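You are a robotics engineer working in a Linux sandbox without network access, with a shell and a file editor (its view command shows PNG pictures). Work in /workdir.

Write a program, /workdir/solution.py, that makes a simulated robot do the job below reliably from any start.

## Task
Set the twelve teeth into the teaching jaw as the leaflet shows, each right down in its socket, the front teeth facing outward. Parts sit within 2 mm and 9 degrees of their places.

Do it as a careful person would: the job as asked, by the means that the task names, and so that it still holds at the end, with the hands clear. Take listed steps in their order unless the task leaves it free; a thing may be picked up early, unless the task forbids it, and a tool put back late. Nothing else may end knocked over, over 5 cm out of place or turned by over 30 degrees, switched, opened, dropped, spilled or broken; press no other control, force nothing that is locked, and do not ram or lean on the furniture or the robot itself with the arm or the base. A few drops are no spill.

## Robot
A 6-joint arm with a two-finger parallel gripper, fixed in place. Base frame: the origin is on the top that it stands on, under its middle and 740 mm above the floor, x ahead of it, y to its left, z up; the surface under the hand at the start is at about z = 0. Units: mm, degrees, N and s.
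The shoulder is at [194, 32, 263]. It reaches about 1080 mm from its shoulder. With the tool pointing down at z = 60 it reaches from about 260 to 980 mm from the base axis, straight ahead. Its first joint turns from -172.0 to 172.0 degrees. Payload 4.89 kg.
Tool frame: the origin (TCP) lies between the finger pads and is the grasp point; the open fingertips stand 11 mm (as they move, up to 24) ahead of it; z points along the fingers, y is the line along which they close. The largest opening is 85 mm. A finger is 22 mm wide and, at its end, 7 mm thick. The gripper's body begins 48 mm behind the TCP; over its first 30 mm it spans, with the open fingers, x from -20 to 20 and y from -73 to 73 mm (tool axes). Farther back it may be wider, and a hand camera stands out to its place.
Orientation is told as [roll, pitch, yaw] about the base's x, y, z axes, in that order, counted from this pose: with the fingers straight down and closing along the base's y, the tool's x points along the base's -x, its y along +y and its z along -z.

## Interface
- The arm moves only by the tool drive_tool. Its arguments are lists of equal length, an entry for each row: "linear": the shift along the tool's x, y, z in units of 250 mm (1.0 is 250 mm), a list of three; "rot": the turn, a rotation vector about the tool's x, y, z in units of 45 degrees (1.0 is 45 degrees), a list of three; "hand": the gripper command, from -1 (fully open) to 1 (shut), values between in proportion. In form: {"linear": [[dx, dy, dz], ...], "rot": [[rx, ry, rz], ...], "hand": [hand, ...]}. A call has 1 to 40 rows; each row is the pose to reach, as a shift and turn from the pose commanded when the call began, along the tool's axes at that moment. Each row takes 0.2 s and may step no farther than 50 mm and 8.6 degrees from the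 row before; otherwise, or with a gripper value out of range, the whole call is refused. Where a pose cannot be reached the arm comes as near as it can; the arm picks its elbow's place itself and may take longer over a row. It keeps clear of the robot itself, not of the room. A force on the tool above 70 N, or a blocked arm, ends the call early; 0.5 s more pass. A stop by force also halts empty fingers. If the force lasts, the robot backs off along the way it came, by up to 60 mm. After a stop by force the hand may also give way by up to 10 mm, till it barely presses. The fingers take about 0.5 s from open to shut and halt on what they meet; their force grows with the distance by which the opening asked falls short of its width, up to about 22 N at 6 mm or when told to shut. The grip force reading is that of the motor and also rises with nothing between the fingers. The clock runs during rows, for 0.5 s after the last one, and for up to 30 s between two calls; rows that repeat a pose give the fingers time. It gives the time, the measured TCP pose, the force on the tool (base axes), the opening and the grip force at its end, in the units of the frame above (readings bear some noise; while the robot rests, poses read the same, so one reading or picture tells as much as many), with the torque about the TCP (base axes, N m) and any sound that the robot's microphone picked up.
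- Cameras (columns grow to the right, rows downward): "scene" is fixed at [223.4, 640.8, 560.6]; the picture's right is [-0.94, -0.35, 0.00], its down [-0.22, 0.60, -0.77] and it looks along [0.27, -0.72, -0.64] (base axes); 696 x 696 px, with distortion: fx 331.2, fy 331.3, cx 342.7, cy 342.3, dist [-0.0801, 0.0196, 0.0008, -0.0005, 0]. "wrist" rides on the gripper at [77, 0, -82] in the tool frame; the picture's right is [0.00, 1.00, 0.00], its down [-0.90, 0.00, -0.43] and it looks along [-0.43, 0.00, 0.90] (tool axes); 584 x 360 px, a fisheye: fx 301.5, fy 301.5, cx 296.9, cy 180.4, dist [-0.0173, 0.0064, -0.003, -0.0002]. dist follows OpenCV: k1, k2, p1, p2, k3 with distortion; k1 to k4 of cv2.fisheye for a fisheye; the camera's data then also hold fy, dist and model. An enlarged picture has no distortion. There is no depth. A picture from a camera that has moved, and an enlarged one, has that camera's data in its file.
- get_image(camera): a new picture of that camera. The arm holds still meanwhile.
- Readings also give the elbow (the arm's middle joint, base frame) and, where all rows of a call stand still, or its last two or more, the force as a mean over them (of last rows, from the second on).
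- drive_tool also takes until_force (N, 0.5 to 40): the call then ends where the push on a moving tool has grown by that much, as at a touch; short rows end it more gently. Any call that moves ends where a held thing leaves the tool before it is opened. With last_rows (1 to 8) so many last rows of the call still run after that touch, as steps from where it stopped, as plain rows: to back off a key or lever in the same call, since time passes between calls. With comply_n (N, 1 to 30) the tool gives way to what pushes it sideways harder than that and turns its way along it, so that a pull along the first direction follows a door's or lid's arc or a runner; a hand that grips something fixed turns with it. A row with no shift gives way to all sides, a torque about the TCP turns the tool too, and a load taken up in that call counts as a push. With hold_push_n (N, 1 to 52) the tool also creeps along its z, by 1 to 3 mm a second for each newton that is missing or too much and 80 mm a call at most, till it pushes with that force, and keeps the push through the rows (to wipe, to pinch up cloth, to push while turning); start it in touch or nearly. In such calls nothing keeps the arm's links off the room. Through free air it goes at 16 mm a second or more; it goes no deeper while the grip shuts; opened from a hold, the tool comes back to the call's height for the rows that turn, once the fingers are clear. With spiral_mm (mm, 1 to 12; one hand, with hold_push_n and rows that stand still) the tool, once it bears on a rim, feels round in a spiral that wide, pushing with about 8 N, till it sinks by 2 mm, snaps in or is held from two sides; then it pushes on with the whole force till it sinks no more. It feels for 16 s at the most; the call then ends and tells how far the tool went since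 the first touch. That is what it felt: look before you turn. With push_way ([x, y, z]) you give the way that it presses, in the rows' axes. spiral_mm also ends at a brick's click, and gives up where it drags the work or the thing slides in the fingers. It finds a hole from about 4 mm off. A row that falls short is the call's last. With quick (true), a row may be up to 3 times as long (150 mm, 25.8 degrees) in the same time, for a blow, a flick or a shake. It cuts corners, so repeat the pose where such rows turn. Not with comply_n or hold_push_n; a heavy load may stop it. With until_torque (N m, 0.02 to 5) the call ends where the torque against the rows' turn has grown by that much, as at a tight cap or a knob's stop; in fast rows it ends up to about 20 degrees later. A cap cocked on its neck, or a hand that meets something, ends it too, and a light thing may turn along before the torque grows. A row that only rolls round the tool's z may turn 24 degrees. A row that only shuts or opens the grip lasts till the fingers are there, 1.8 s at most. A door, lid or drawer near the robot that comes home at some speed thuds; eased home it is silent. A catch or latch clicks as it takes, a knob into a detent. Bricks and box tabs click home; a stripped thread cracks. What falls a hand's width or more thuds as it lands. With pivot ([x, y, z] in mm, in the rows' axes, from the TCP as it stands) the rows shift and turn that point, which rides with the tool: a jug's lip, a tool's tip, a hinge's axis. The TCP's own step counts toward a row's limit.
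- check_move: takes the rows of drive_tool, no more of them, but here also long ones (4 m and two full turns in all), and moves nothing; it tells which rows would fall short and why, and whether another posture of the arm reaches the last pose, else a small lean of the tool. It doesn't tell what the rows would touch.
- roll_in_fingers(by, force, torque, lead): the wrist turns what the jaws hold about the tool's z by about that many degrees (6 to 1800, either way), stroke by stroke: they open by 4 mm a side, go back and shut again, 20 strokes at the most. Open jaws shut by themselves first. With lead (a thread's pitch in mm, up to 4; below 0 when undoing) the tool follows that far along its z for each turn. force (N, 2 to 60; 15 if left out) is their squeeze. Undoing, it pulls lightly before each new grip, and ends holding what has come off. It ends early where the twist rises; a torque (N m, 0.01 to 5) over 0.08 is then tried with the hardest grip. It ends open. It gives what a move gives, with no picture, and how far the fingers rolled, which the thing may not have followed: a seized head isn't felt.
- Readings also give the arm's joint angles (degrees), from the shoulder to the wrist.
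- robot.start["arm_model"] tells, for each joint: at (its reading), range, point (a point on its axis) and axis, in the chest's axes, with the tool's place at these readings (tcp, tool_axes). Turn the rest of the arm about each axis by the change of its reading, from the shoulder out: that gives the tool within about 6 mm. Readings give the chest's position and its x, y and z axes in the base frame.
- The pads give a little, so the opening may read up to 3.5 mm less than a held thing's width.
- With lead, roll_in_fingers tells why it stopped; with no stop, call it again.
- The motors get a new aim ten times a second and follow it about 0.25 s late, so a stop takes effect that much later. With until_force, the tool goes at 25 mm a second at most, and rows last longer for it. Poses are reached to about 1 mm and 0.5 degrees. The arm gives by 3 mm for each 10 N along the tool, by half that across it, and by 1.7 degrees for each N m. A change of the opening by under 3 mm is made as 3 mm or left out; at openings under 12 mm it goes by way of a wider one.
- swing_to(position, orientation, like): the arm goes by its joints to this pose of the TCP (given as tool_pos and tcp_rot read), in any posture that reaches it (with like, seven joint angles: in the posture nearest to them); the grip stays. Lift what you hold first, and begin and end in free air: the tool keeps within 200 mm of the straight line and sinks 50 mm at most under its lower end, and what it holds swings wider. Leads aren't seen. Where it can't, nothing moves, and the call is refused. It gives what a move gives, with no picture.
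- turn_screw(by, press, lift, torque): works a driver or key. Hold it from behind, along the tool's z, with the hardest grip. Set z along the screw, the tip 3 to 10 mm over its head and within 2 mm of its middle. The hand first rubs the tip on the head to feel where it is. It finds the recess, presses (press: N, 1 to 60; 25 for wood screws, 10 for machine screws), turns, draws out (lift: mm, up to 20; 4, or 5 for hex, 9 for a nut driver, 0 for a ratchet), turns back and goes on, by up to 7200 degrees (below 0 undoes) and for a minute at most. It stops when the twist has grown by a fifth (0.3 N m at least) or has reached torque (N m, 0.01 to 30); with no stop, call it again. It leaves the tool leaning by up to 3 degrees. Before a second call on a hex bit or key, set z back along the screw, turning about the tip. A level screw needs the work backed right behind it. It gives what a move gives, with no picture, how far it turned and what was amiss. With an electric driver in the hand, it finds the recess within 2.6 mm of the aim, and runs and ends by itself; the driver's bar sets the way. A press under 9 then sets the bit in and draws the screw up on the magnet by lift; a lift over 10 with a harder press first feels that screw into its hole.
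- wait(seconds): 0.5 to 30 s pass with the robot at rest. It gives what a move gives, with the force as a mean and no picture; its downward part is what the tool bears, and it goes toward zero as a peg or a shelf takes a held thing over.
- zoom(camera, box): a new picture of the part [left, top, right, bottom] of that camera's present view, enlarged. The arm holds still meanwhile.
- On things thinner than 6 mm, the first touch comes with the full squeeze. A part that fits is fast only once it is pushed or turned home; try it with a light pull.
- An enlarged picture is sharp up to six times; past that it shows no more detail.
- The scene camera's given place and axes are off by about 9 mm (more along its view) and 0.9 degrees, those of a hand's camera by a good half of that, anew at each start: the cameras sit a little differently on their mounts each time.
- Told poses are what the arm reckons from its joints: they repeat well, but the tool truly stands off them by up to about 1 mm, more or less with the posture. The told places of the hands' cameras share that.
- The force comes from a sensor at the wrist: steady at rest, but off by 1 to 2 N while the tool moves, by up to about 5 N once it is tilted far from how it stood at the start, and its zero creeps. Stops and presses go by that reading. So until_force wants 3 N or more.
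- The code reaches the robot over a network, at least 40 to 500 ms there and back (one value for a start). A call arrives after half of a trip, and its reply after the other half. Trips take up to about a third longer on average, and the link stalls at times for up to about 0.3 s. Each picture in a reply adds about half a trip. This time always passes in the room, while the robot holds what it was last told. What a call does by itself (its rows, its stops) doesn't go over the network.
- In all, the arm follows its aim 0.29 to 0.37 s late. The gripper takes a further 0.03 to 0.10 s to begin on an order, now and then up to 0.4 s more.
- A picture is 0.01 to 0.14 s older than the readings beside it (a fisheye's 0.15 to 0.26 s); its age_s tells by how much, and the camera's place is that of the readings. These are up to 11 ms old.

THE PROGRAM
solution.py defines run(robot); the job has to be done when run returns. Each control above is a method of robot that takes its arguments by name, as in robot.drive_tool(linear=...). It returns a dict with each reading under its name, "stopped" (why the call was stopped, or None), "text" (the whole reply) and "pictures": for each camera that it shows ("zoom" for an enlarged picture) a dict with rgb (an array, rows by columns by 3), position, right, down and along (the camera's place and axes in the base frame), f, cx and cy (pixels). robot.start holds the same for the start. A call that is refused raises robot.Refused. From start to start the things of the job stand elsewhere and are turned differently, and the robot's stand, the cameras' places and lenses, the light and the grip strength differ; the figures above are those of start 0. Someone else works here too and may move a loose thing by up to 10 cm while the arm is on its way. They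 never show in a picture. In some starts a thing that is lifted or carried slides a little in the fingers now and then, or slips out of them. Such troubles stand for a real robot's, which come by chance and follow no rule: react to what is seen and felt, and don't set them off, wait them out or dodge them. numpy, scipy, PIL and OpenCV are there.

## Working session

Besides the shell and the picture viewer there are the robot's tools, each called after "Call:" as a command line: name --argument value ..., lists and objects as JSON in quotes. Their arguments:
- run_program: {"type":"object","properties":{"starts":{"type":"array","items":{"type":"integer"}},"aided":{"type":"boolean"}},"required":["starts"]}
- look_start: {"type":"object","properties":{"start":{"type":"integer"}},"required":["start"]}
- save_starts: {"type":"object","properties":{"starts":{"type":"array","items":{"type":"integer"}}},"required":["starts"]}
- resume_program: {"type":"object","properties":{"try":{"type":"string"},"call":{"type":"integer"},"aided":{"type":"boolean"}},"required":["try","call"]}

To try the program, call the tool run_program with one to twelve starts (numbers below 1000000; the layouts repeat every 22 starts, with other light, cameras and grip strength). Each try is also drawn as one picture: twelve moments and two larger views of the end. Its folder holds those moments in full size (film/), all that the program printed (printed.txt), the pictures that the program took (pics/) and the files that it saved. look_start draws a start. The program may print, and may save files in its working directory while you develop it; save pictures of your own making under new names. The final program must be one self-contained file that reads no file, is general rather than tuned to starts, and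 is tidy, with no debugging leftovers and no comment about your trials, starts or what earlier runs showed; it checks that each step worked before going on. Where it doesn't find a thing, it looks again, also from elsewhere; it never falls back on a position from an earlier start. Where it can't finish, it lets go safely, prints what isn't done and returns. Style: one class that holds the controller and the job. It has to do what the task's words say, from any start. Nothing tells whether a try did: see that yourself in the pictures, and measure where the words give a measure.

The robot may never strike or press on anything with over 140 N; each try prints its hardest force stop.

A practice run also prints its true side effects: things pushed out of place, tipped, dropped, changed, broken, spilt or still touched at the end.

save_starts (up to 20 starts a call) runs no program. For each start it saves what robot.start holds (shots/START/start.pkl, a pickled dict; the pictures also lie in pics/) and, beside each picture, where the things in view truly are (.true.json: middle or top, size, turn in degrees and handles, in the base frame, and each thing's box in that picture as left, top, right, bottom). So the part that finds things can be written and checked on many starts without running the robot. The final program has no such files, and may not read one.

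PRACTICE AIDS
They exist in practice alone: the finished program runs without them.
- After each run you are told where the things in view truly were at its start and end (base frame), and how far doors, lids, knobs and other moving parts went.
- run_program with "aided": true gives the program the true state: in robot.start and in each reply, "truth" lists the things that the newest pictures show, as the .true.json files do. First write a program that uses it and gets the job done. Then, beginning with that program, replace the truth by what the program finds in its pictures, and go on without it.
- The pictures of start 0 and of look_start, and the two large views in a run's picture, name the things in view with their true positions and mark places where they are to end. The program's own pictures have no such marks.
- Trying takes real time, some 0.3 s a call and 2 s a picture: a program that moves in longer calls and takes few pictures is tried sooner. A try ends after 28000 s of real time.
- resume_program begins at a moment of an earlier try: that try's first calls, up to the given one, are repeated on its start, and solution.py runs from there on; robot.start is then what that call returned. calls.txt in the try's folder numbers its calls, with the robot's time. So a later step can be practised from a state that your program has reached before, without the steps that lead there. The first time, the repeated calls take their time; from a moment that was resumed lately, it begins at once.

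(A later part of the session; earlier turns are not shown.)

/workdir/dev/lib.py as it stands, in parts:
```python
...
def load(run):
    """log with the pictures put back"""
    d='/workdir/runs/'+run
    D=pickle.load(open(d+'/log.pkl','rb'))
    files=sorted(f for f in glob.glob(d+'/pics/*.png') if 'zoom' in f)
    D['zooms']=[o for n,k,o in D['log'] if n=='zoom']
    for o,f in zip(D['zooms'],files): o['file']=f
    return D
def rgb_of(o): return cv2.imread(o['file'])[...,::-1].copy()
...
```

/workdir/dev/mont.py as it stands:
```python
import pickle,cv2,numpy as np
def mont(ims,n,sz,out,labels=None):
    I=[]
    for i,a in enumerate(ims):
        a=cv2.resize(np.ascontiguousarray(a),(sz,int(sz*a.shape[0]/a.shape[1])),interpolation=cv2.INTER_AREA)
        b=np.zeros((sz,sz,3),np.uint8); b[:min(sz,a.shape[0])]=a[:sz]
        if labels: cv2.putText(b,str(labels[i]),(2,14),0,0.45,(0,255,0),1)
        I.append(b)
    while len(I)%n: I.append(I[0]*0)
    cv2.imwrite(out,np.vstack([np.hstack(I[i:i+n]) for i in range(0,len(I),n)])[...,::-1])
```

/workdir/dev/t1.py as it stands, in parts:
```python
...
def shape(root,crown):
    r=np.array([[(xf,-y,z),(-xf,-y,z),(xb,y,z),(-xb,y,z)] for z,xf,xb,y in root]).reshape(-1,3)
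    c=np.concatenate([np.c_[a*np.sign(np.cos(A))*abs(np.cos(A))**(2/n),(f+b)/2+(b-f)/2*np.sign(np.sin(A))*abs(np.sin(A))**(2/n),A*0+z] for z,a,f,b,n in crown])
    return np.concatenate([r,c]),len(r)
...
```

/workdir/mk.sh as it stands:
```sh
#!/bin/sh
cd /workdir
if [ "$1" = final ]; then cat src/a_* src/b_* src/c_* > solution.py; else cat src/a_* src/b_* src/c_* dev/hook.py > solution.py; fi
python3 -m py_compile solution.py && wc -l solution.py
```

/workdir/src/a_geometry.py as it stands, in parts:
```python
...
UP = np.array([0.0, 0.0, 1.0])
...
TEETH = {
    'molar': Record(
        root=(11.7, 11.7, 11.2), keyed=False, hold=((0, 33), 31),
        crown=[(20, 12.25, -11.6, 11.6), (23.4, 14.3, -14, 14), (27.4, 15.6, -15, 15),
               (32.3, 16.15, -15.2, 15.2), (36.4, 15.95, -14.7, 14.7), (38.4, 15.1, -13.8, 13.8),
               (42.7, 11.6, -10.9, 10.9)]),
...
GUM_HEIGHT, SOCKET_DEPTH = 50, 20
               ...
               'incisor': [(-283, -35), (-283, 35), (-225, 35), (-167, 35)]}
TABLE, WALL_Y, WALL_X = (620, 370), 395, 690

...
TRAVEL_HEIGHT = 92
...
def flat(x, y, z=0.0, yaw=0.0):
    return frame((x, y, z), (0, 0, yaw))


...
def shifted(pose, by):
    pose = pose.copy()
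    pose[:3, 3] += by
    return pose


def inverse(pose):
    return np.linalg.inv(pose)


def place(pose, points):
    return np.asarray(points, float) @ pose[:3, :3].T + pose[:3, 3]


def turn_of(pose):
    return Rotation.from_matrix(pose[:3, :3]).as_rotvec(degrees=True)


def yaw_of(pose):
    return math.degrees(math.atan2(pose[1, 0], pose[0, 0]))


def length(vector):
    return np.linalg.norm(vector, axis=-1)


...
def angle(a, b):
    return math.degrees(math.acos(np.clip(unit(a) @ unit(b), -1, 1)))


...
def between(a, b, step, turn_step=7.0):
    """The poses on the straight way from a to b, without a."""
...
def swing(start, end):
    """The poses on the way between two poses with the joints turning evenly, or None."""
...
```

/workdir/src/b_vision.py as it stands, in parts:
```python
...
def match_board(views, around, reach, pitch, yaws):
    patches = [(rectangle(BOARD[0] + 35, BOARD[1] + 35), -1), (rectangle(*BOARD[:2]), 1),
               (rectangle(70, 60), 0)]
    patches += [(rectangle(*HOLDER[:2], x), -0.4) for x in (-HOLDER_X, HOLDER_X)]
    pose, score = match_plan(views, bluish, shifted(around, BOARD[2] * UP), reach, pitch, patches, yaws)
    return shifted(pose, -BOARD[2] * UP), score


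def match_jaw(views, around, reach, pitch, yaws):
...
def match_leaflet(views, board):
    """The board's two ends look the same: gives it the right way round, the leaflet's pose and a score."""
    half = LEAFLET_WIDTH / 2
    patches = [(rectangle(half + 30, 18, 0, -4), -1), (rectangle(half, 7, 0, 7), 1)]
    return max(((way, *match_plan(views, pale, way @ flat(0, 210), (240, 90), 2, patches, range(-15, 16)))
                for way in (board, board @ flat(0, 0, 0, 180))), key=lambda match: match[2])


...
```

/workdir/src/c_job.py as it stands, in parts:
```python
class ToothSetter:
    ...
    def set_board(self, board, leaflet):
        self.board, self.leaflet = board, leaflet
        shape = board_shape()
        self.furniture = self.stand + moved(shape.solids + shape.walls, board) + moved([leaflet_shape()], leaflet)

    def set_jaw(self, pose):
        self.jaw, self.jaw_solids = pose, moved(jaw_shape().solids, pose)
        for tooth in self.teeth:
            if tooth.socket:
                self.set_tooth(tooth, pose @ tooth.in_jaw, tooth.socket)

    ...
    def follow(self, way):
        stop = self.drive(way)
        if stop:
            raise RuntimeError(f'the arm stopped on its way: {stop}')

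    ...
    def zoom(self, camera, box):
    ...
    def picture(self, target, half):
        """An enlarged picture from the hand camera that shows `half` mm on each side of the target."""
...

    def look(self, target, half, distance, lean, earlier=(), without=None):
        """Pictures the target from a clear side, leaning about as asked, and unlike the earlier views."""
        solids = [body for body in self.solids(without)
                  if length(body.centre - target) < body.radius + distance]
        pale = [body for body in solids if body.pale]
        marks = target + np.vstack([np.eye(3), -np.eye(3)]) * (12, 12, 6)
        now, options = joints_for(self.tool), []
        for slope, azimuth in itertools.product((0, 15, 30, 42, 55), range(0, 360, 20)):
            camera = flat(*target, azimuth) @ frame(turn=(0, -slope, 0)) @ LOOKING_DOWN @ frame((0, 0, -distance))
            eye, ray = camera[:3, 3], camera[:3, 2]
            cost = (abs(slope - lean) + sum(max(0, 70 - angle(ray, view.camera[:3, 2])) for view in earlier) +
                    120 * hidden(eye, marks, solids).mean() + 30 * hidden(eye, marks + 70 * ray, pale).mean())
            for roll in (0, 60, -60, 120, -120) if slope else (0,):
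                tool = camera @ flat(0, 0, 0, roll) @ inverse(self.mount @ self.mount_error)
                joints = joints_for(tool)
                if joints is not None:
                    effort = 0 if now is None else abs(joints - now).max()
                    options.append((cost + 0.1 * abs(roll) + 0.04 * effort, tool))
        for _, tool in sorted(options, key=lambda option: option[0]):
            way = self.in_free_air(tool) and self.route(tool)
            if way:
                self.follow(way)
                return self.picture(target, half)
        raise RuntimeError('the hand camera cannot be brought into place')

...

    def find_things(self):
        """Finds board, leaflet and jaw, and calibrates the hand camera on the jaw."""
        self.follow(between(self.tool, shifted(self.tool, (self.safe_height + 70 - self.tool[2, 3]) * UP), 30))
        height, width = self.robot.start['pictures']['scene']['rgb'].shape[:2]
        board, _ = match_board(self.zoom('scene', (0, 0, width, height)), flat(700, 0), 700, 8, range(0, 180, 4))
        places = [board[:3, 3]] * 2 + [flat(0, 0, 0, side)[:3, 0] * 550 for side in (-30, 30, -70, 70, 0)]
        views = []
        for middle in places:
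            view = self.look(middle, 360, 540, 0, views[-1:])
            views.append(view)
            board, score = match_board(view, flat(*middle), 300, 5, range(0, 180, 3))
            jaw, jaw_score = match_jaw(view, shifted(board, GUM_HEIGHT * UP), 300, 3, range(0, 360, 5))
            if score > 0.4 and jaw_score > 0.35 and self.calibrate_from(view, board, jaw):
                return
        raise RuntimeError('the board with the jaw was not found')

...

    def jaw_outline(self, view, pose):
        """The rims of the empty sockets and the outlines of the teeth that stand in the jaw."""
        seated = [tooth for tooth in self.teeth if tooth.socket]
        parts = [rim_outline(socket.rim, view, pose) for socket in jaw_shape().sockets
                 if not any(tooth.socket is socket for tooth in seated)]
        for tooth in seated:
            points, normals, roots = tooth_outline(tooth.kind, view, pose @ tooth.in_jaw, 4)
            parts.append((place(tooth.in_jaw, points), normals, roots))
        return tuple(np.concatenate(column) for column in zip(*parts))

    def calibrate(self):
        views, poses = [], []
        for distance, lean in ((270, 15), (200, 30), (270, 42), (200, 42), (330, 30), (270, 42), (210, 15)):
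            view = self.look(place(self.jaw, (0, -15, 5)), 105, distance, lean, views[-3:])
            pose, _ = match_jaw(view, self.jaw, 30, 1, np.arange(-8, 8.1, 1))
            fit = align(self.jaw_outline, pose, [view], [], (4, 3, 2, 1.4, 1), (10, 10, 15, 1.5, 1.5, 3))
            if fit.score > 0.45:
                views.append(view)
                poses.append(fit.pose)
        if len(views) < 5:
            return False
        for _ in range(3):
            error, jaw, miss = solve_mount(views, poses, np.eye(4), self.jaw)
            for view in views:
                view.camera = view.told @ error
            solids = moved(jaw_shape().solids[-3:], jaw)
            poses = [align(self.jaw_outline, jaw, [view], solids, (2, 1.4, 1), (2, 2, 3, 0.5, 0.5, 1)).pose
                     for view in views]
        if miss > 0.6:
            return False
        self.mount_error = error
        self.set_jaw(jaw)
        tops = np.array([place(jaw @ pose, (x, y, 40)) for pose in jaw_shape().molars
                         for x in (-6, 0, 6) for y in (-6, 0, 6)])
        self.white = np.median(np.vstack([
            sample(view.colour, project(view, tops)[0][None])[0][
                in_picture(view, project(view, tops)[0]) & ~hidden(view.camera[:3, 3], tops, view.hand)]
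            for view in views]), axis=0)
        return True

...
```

View /workdir/m1.png

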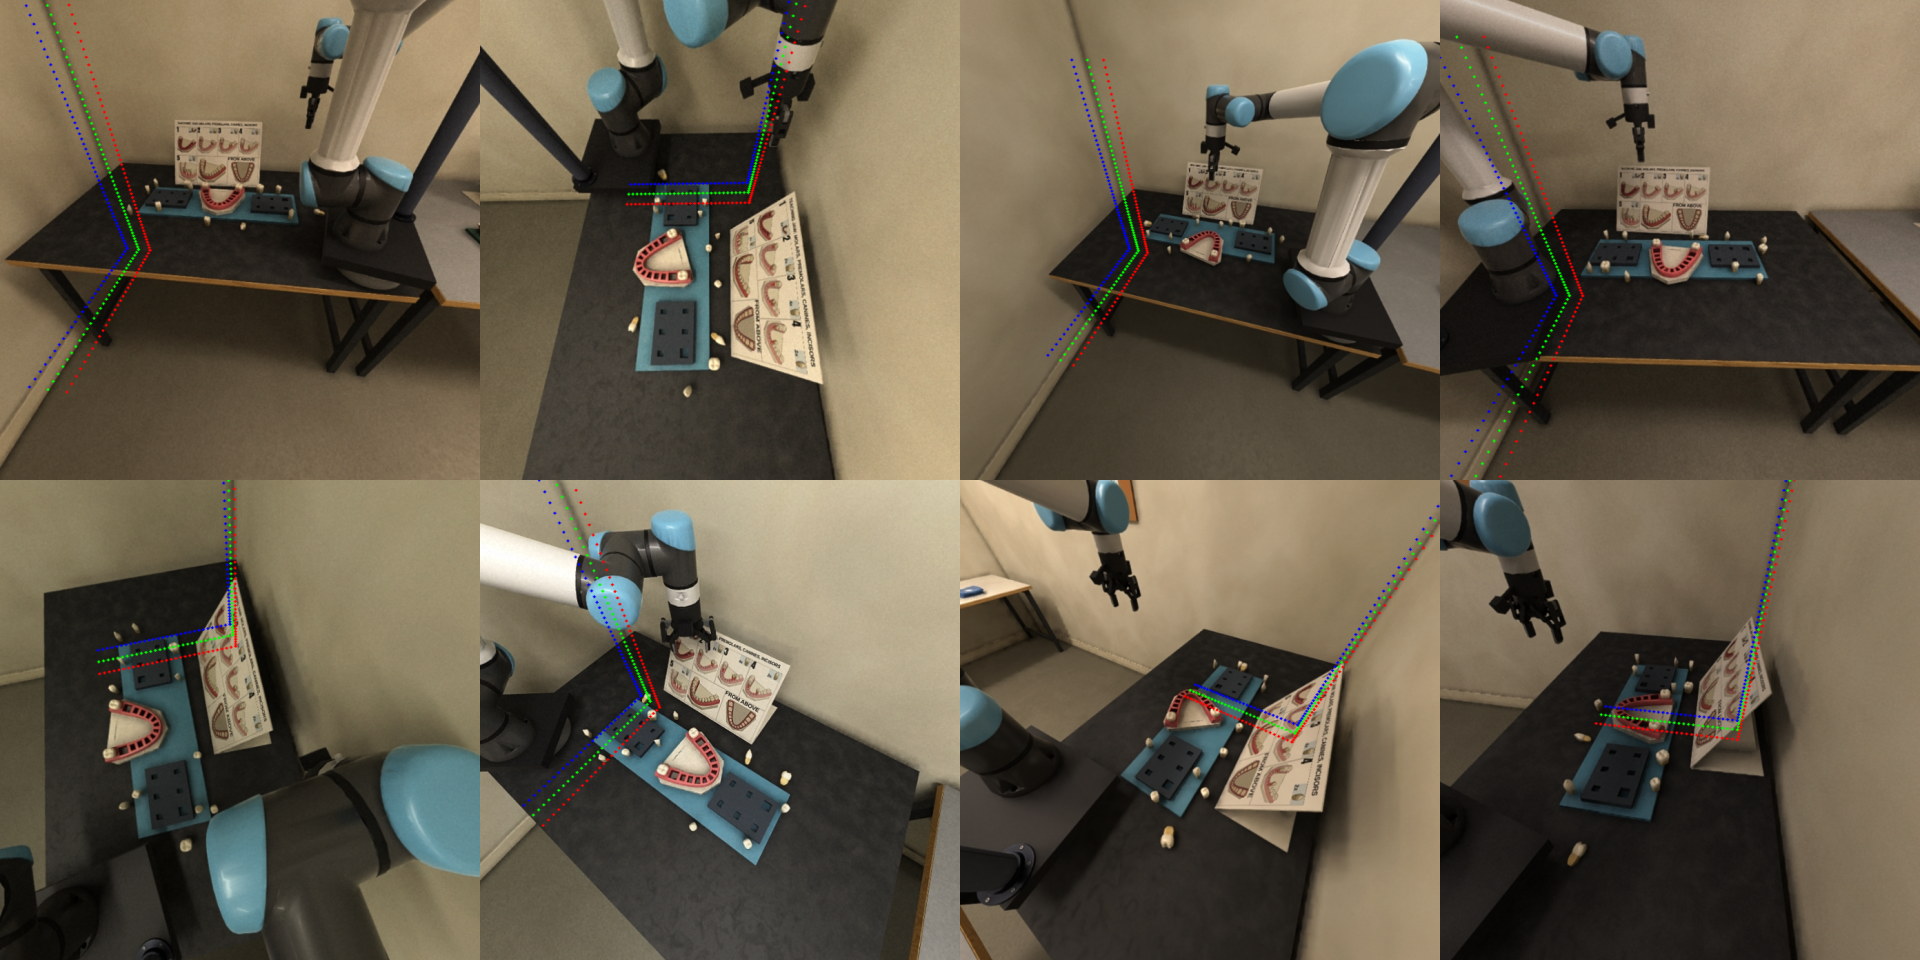

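```bash
cd /workdir
python3 - <<'EOF'
s=open('src/a_geometry.py').read()
s=s.replace("(620, 370), 395, 690","(630, 375), 400, 780")
open('src/a_geometry.py','w').write(s)
s=open('src/c_job.py').read()
a=s.index('    def find_things('); b=s.index('    def jaw_outline(')
s=s[:a]+'''    def glances(self):
        """Wide views that need no travel: the scene camera's, and the hand camera's as the hand turns."""
        height, width = self.robot.start['pictures']['scene']['rgb'].shape[:2]
        yield [self.zoom('scene', (0, 0, width, height))]
        views = []
        for turn in (0, 90, 90, -270):
            goal = self.tool @ flat(0, 0, 0, turn)
            way = swing(self.tool, goal)
            if way and all(map(self.reaches, way)):
                self.follow(way + [goal])
                for side in (-1, 1):
                    views.append(self.picture(place(self.tool, (-100, side * 150, 300)), 500))
        yield views

    def find_things(self):
        """Finds board, leaflet and jaw, and calibrates the hand camera on the jaw."""
        self.follow(between(self.tool, shifted(self.tool, (self.safe_height + 70 - self.tool[2, 3]) * UP), 30))
        for views in self.glances():
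            board, score = match_board(views, flat(700, 0), 700, 8, range(0, 180, 4))
            if score < 0.2 or not self.place_board(views, board):
                continue
            for _ in range(3):
                wide = []
                for _ in range(2):
                    wide.append(self.look(self.board[:3, 3], 360, 540, 0, wide, level_only=True))
                if self.place_board(wide, self.board) and self.calibrate_from(wide):
                    return
        raise RuntimeError('the board with the jaw was not found')

    def place_board(self, views, rough):
        board, _ = match_board(views, rough, 48, 3, range(-5, 6))
        board, leaflet, score = match_leaflet(views, board)
        if score > 0.2:
            self.set_board(board, leaflet)
        return score > 0.2

    def calibrate_from(self, wide):
        """Calibrates on the jaw that the wide views show, then places the board anew by them."""
        jaw, score = match_jaw(wide, shifted(self.board, GUM_HEIGHT * UP), 330, 3, range(0, 360, 5))
        self.set_jaw(jaw)
        self.safe_height = TRAVEL_HEIGHT + 10
        if score < 0.15 or not self.calibrate():
            return False
        for view in wide:
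            view.camera = view.told @ self.mount_error
        level = self.jaw[2, 3] - GUM_HEIGHT
        self.safe_height = level + TRAVEL_HEIGHT
        return self.place_board(wide, shifted(self.board, (level - self.board[2, 3]) * UP))

'''+s[b:]
s=s.replace("match_jaw(view, self.jaw, 30","match_jaw([view], self.jaw, 30")
s=s.replace("earlier=(), without=None):","earlier=(), without=None, level_only=False):")
s=s.replace("itertools.product((0, 15, 30, 42, 55), range(0, 360, 20))","itertools.product((0,) if level_only else (0, 15, 30, 42, 55), range(0, 360, 20))")
s=s.replace('''                    options.append((cost + 0.1 * abs(roll) + 0.04 * effort, tool))
''','''                    sameness = sum(180 - angle(place(tool, self.mount[:3, 1]) - tool[:3, 3], view.camera[:3, 1]) for view in earlier)
                    options.append((cost + 0.1 * (abs(roll) + sameness) + 0.04 * effort, tool))
''')
s=s.replace("        pale = [body for body in solids if body.pale]","        glaring = [body for body in solids if body.pale]").replace("marks + 70 * ray, pale)","marks + 70 * ray, glaring)")
open('src/c_job.py','w').write(s)
EOF
./mk.sh
```

```text
1099 solution.py
```

Call:
run_program --starts '[3]' --aided true

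```text
start 3: the program ran to its end; ended at 413 s after 153 calls; force stops 0; side effects: none; picture: runs/011_start3/film.png
truly, at the start (base frame, mm): teaching jaw middle [204.0, -466.0, 43.0], turned -72.0 degrees; model incisor middle [168.0, -269.0, 36.0], turned -84.0 degrees; model incisor middle [401.0, -366.0, 24.0], turned 34.0 degrees; model incisor middle [352.0, -233.0, 36.0], turned 172.0 degrees; model incisor middle [337.0, -279.0, 36.0], turned 0.0 degrees; model canine middle [407.0, -705.0, 9.0], turned -72.0 degrees; model canine middle [322.0, -834.0, 27.0], turned -44.0 degrees; model premolar middle [371.0, -419.0, 34.0], turned -177.0 degrees; model premolar middle [172.0, -231.0, 34.0], turned -80.0 degrees; model premolar middle [404.0, -539.0, 22.0], turned -133.0 degrees; model premolar middle [138.0, -665.0, 8.0], turned -106.0 degrees; model molar middle [169.0, -88.0, 13.0], turned 34.0 degrees; model molar middle [395.0, -767.0, 22.0], turned 0.0 degrees; leaflet middle [544.0, -543.0, 133.0], turned -91.0 degrees
truly, at the end (base frame, mm): teaching jaw middle [204.0, -466.0, 43.0], turned -72.0 degrees; model incisor middle [168.0, -269.0, 36.0], turned -84.0 degrees; model incisor middle [401.0, -366.0, 24.0], turned 34.0 degrees; model incisor middle [352.0, -233.0, 36.0], turned 172.0 degrees; model incisor middle [337.0, -279.0, 36.0], turned 0.0 degrees; model canine middle [407.0, -705.0, 9.0], turned -72.0 degrees; model canine middle [322.0, -834.0, 27.0], turned -44.0 degrees; model premolar middle [371.0, -419.0, 34.0], turned -177.0 degrees; model premolar middle [172.0, -231.0, 34.0], turned -80.0 degrees; model premolar middle [404.0, -539.0, 22.0], turned -133.0 degrees; model premolar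 middle [138.0, -665.0, 8.0], turned -106.0 degrees; model molar middle [169.0, -88.0, 13.0], turned 34.0 degrees; model molar middle [395.0, -767.0, 22.0], turned 0.0 degrees; tooth board middle [263.0, -459.0, 14.0], turned -89.0 degrees; leaflet middle [544.0, -543.0, 133.0], turned -91.0 degrees
calls 154 cpu 15 teeth 12
```

```bash
cd /workdir; cat > dev/cmp.py <<'EOF'
exec(open('/workdir/dev/lib.py').read())
H={'molar':43,'premolar':45,'canine':53,'incisor':48}
def truth_of(D):
    th={}
    for n,k,o in D['log']:
        for t in o.get('truth') or []: th[(t['name'],tuple(t['centre']))]=t
    return list(th.values())
for run in sys.argv[1:]:
    D=load(run); S=D['state']; T=truth_of(D)
    print('==',run,'calls',len(D['log']),'white',S['white'],'err',S['error'][:3,3],turn_of(S['error']))
    if S['jaw'] is None: continue
    g=lambda n:[t for t in T if t['name']==n][-1]
    def rel(P,t): return place(inverse(P),t['centre']).round(1),round((t['yaw']-yaw_of(P)+180)%360-180,1)
    print(' jaw z %.1f'%S['jaw'][2,3],*rel(S['jaw'],g('teaching jaw')),'board',*rel(S['board'],g('tooth board')),'leaflet',*rel(S['leaflet'],g('leaflet')))
    for t in S['teeth']:
        P=t['pose']; c=place(P,(0,0,H[t['kind']]/2))
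        u=min(T,key=lambda u:length(u['centre']-c)); tilt=angle(P[:3,2],UP); dy=(yaw_of(P)-u['yaw']+180)%360-180
        if not TEETH[t['kind']].keyed: dy=(dy+90)%180-90
        bad=u['name']!='model '+t['kind'] or length(c-u['centre'])>1.6 or abs(tilt-u['tilt'])>4 or (abs(dy)>5 and u['tilt']<30) or t['merit']<.6 or t['lead']<.06
        if bad or len(sys.argv)==2: print('  ',t['kind'][:3],u['name'][6:9],c.round(),c-u['centre'],'tilt %.1f'%tilt,u['tilt'],'dyaw %.1f'%dy,'merit %.2f lead %.2f'%(t['merit'],t['lead']),t['nviews'],'BAD'*bool(bad))
EOF
python3 dev/cmp.py 011_start3; python3 - <<'EOF'
exec(open('/workdir/dev/lib.py').read())
D=load('011_start3'); Z=D['zooms']; print(len(Z))
mont([rgb_of(o) for o in Z[:70]],10,190,'m1.png',list(range(70)))
EOF
```

```text
== 011_start3 calls 154 white [0.78 0.73 0.61] err [ 1.19 -2.75 -4.62] [-0.39 -0.16  0.11]
 jaw z 50.3 [-0.1 -4.7 -7.3] 0.2 board [-1.3 -1.4 14.7] -0.4 leaflet [ -2.2  92.6 132.7] 0.0
   mol mol [ 396. -767.   22.] [ 0.9  -0.06 -0.2 ] tilt 0.4 0 dyaw -0.0 merit 0.70 lead 0.35 3 
   pre pre [ 372. -419.   35.] [0.8  0.23 0.74] tilt 0.0 0 dyaw -0.3 merit 0.78 lead 0.38 3 
   can can [ 408. -705.    9.] [ 1.17 -0.46  0.02] tilt 80.3 81 dyaw 3.2 merit 0.86 lead 0.40 3 
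   pre pre [ 404. -540.   23.] [ 0.38 -0.81  0.93] tilt 0.4 0 dyaw -0.9 merit 0.85 lead 0.45 3 
   inc inc [ 401. -366.   25.] [0.45 0.23 0.84] tilt 0.2 0 dyaw -0.4 merit 0.88 lead 0.50 3 
   pre pre [ 139. -665.    9.] [ 0.5  -0.38  0.5 ] tilt 80.0 80 dyaw -2.1 merit 0.78 lead 0.29 3 
   inc inc [ 352. -233.   36.] [ 0.03 -0.05  0.44] tilt 0.2 0 dyaw -0.4 merit 0.72 lead 0.38 3 
   can can [ 322. -834.   27.] [ 0.45 -0.09  0.01] tilt 0.5 0 dyaw 0.8 merit 0.87 lead 0.47 3 
   inc inc [ 337. -279.   37.] [ 0.23 -0.49  0.57] tilt 0.1 0 dyaw -0.4 merit 0.82 lead 0.46 3 
   mol mol [169. -88.  13.] [ 0.37 -0.23  0.26] tilt 85.2 82 dyaw -1.0 merit 0.65 lead 0.16 3 
   pre pre [ 173. -231.   35.] [0.88 0.23 0.59] tilt 0.3 0 dyaw -0.6 merit 0.72 lead 0.28 3 
   inc inc [ 169. -269.   36.] [ 0.82  0.07 -0.03] tilt 0.1 0 dyaw 0.2 merit 0.66 lead 0.28 3 
54
```

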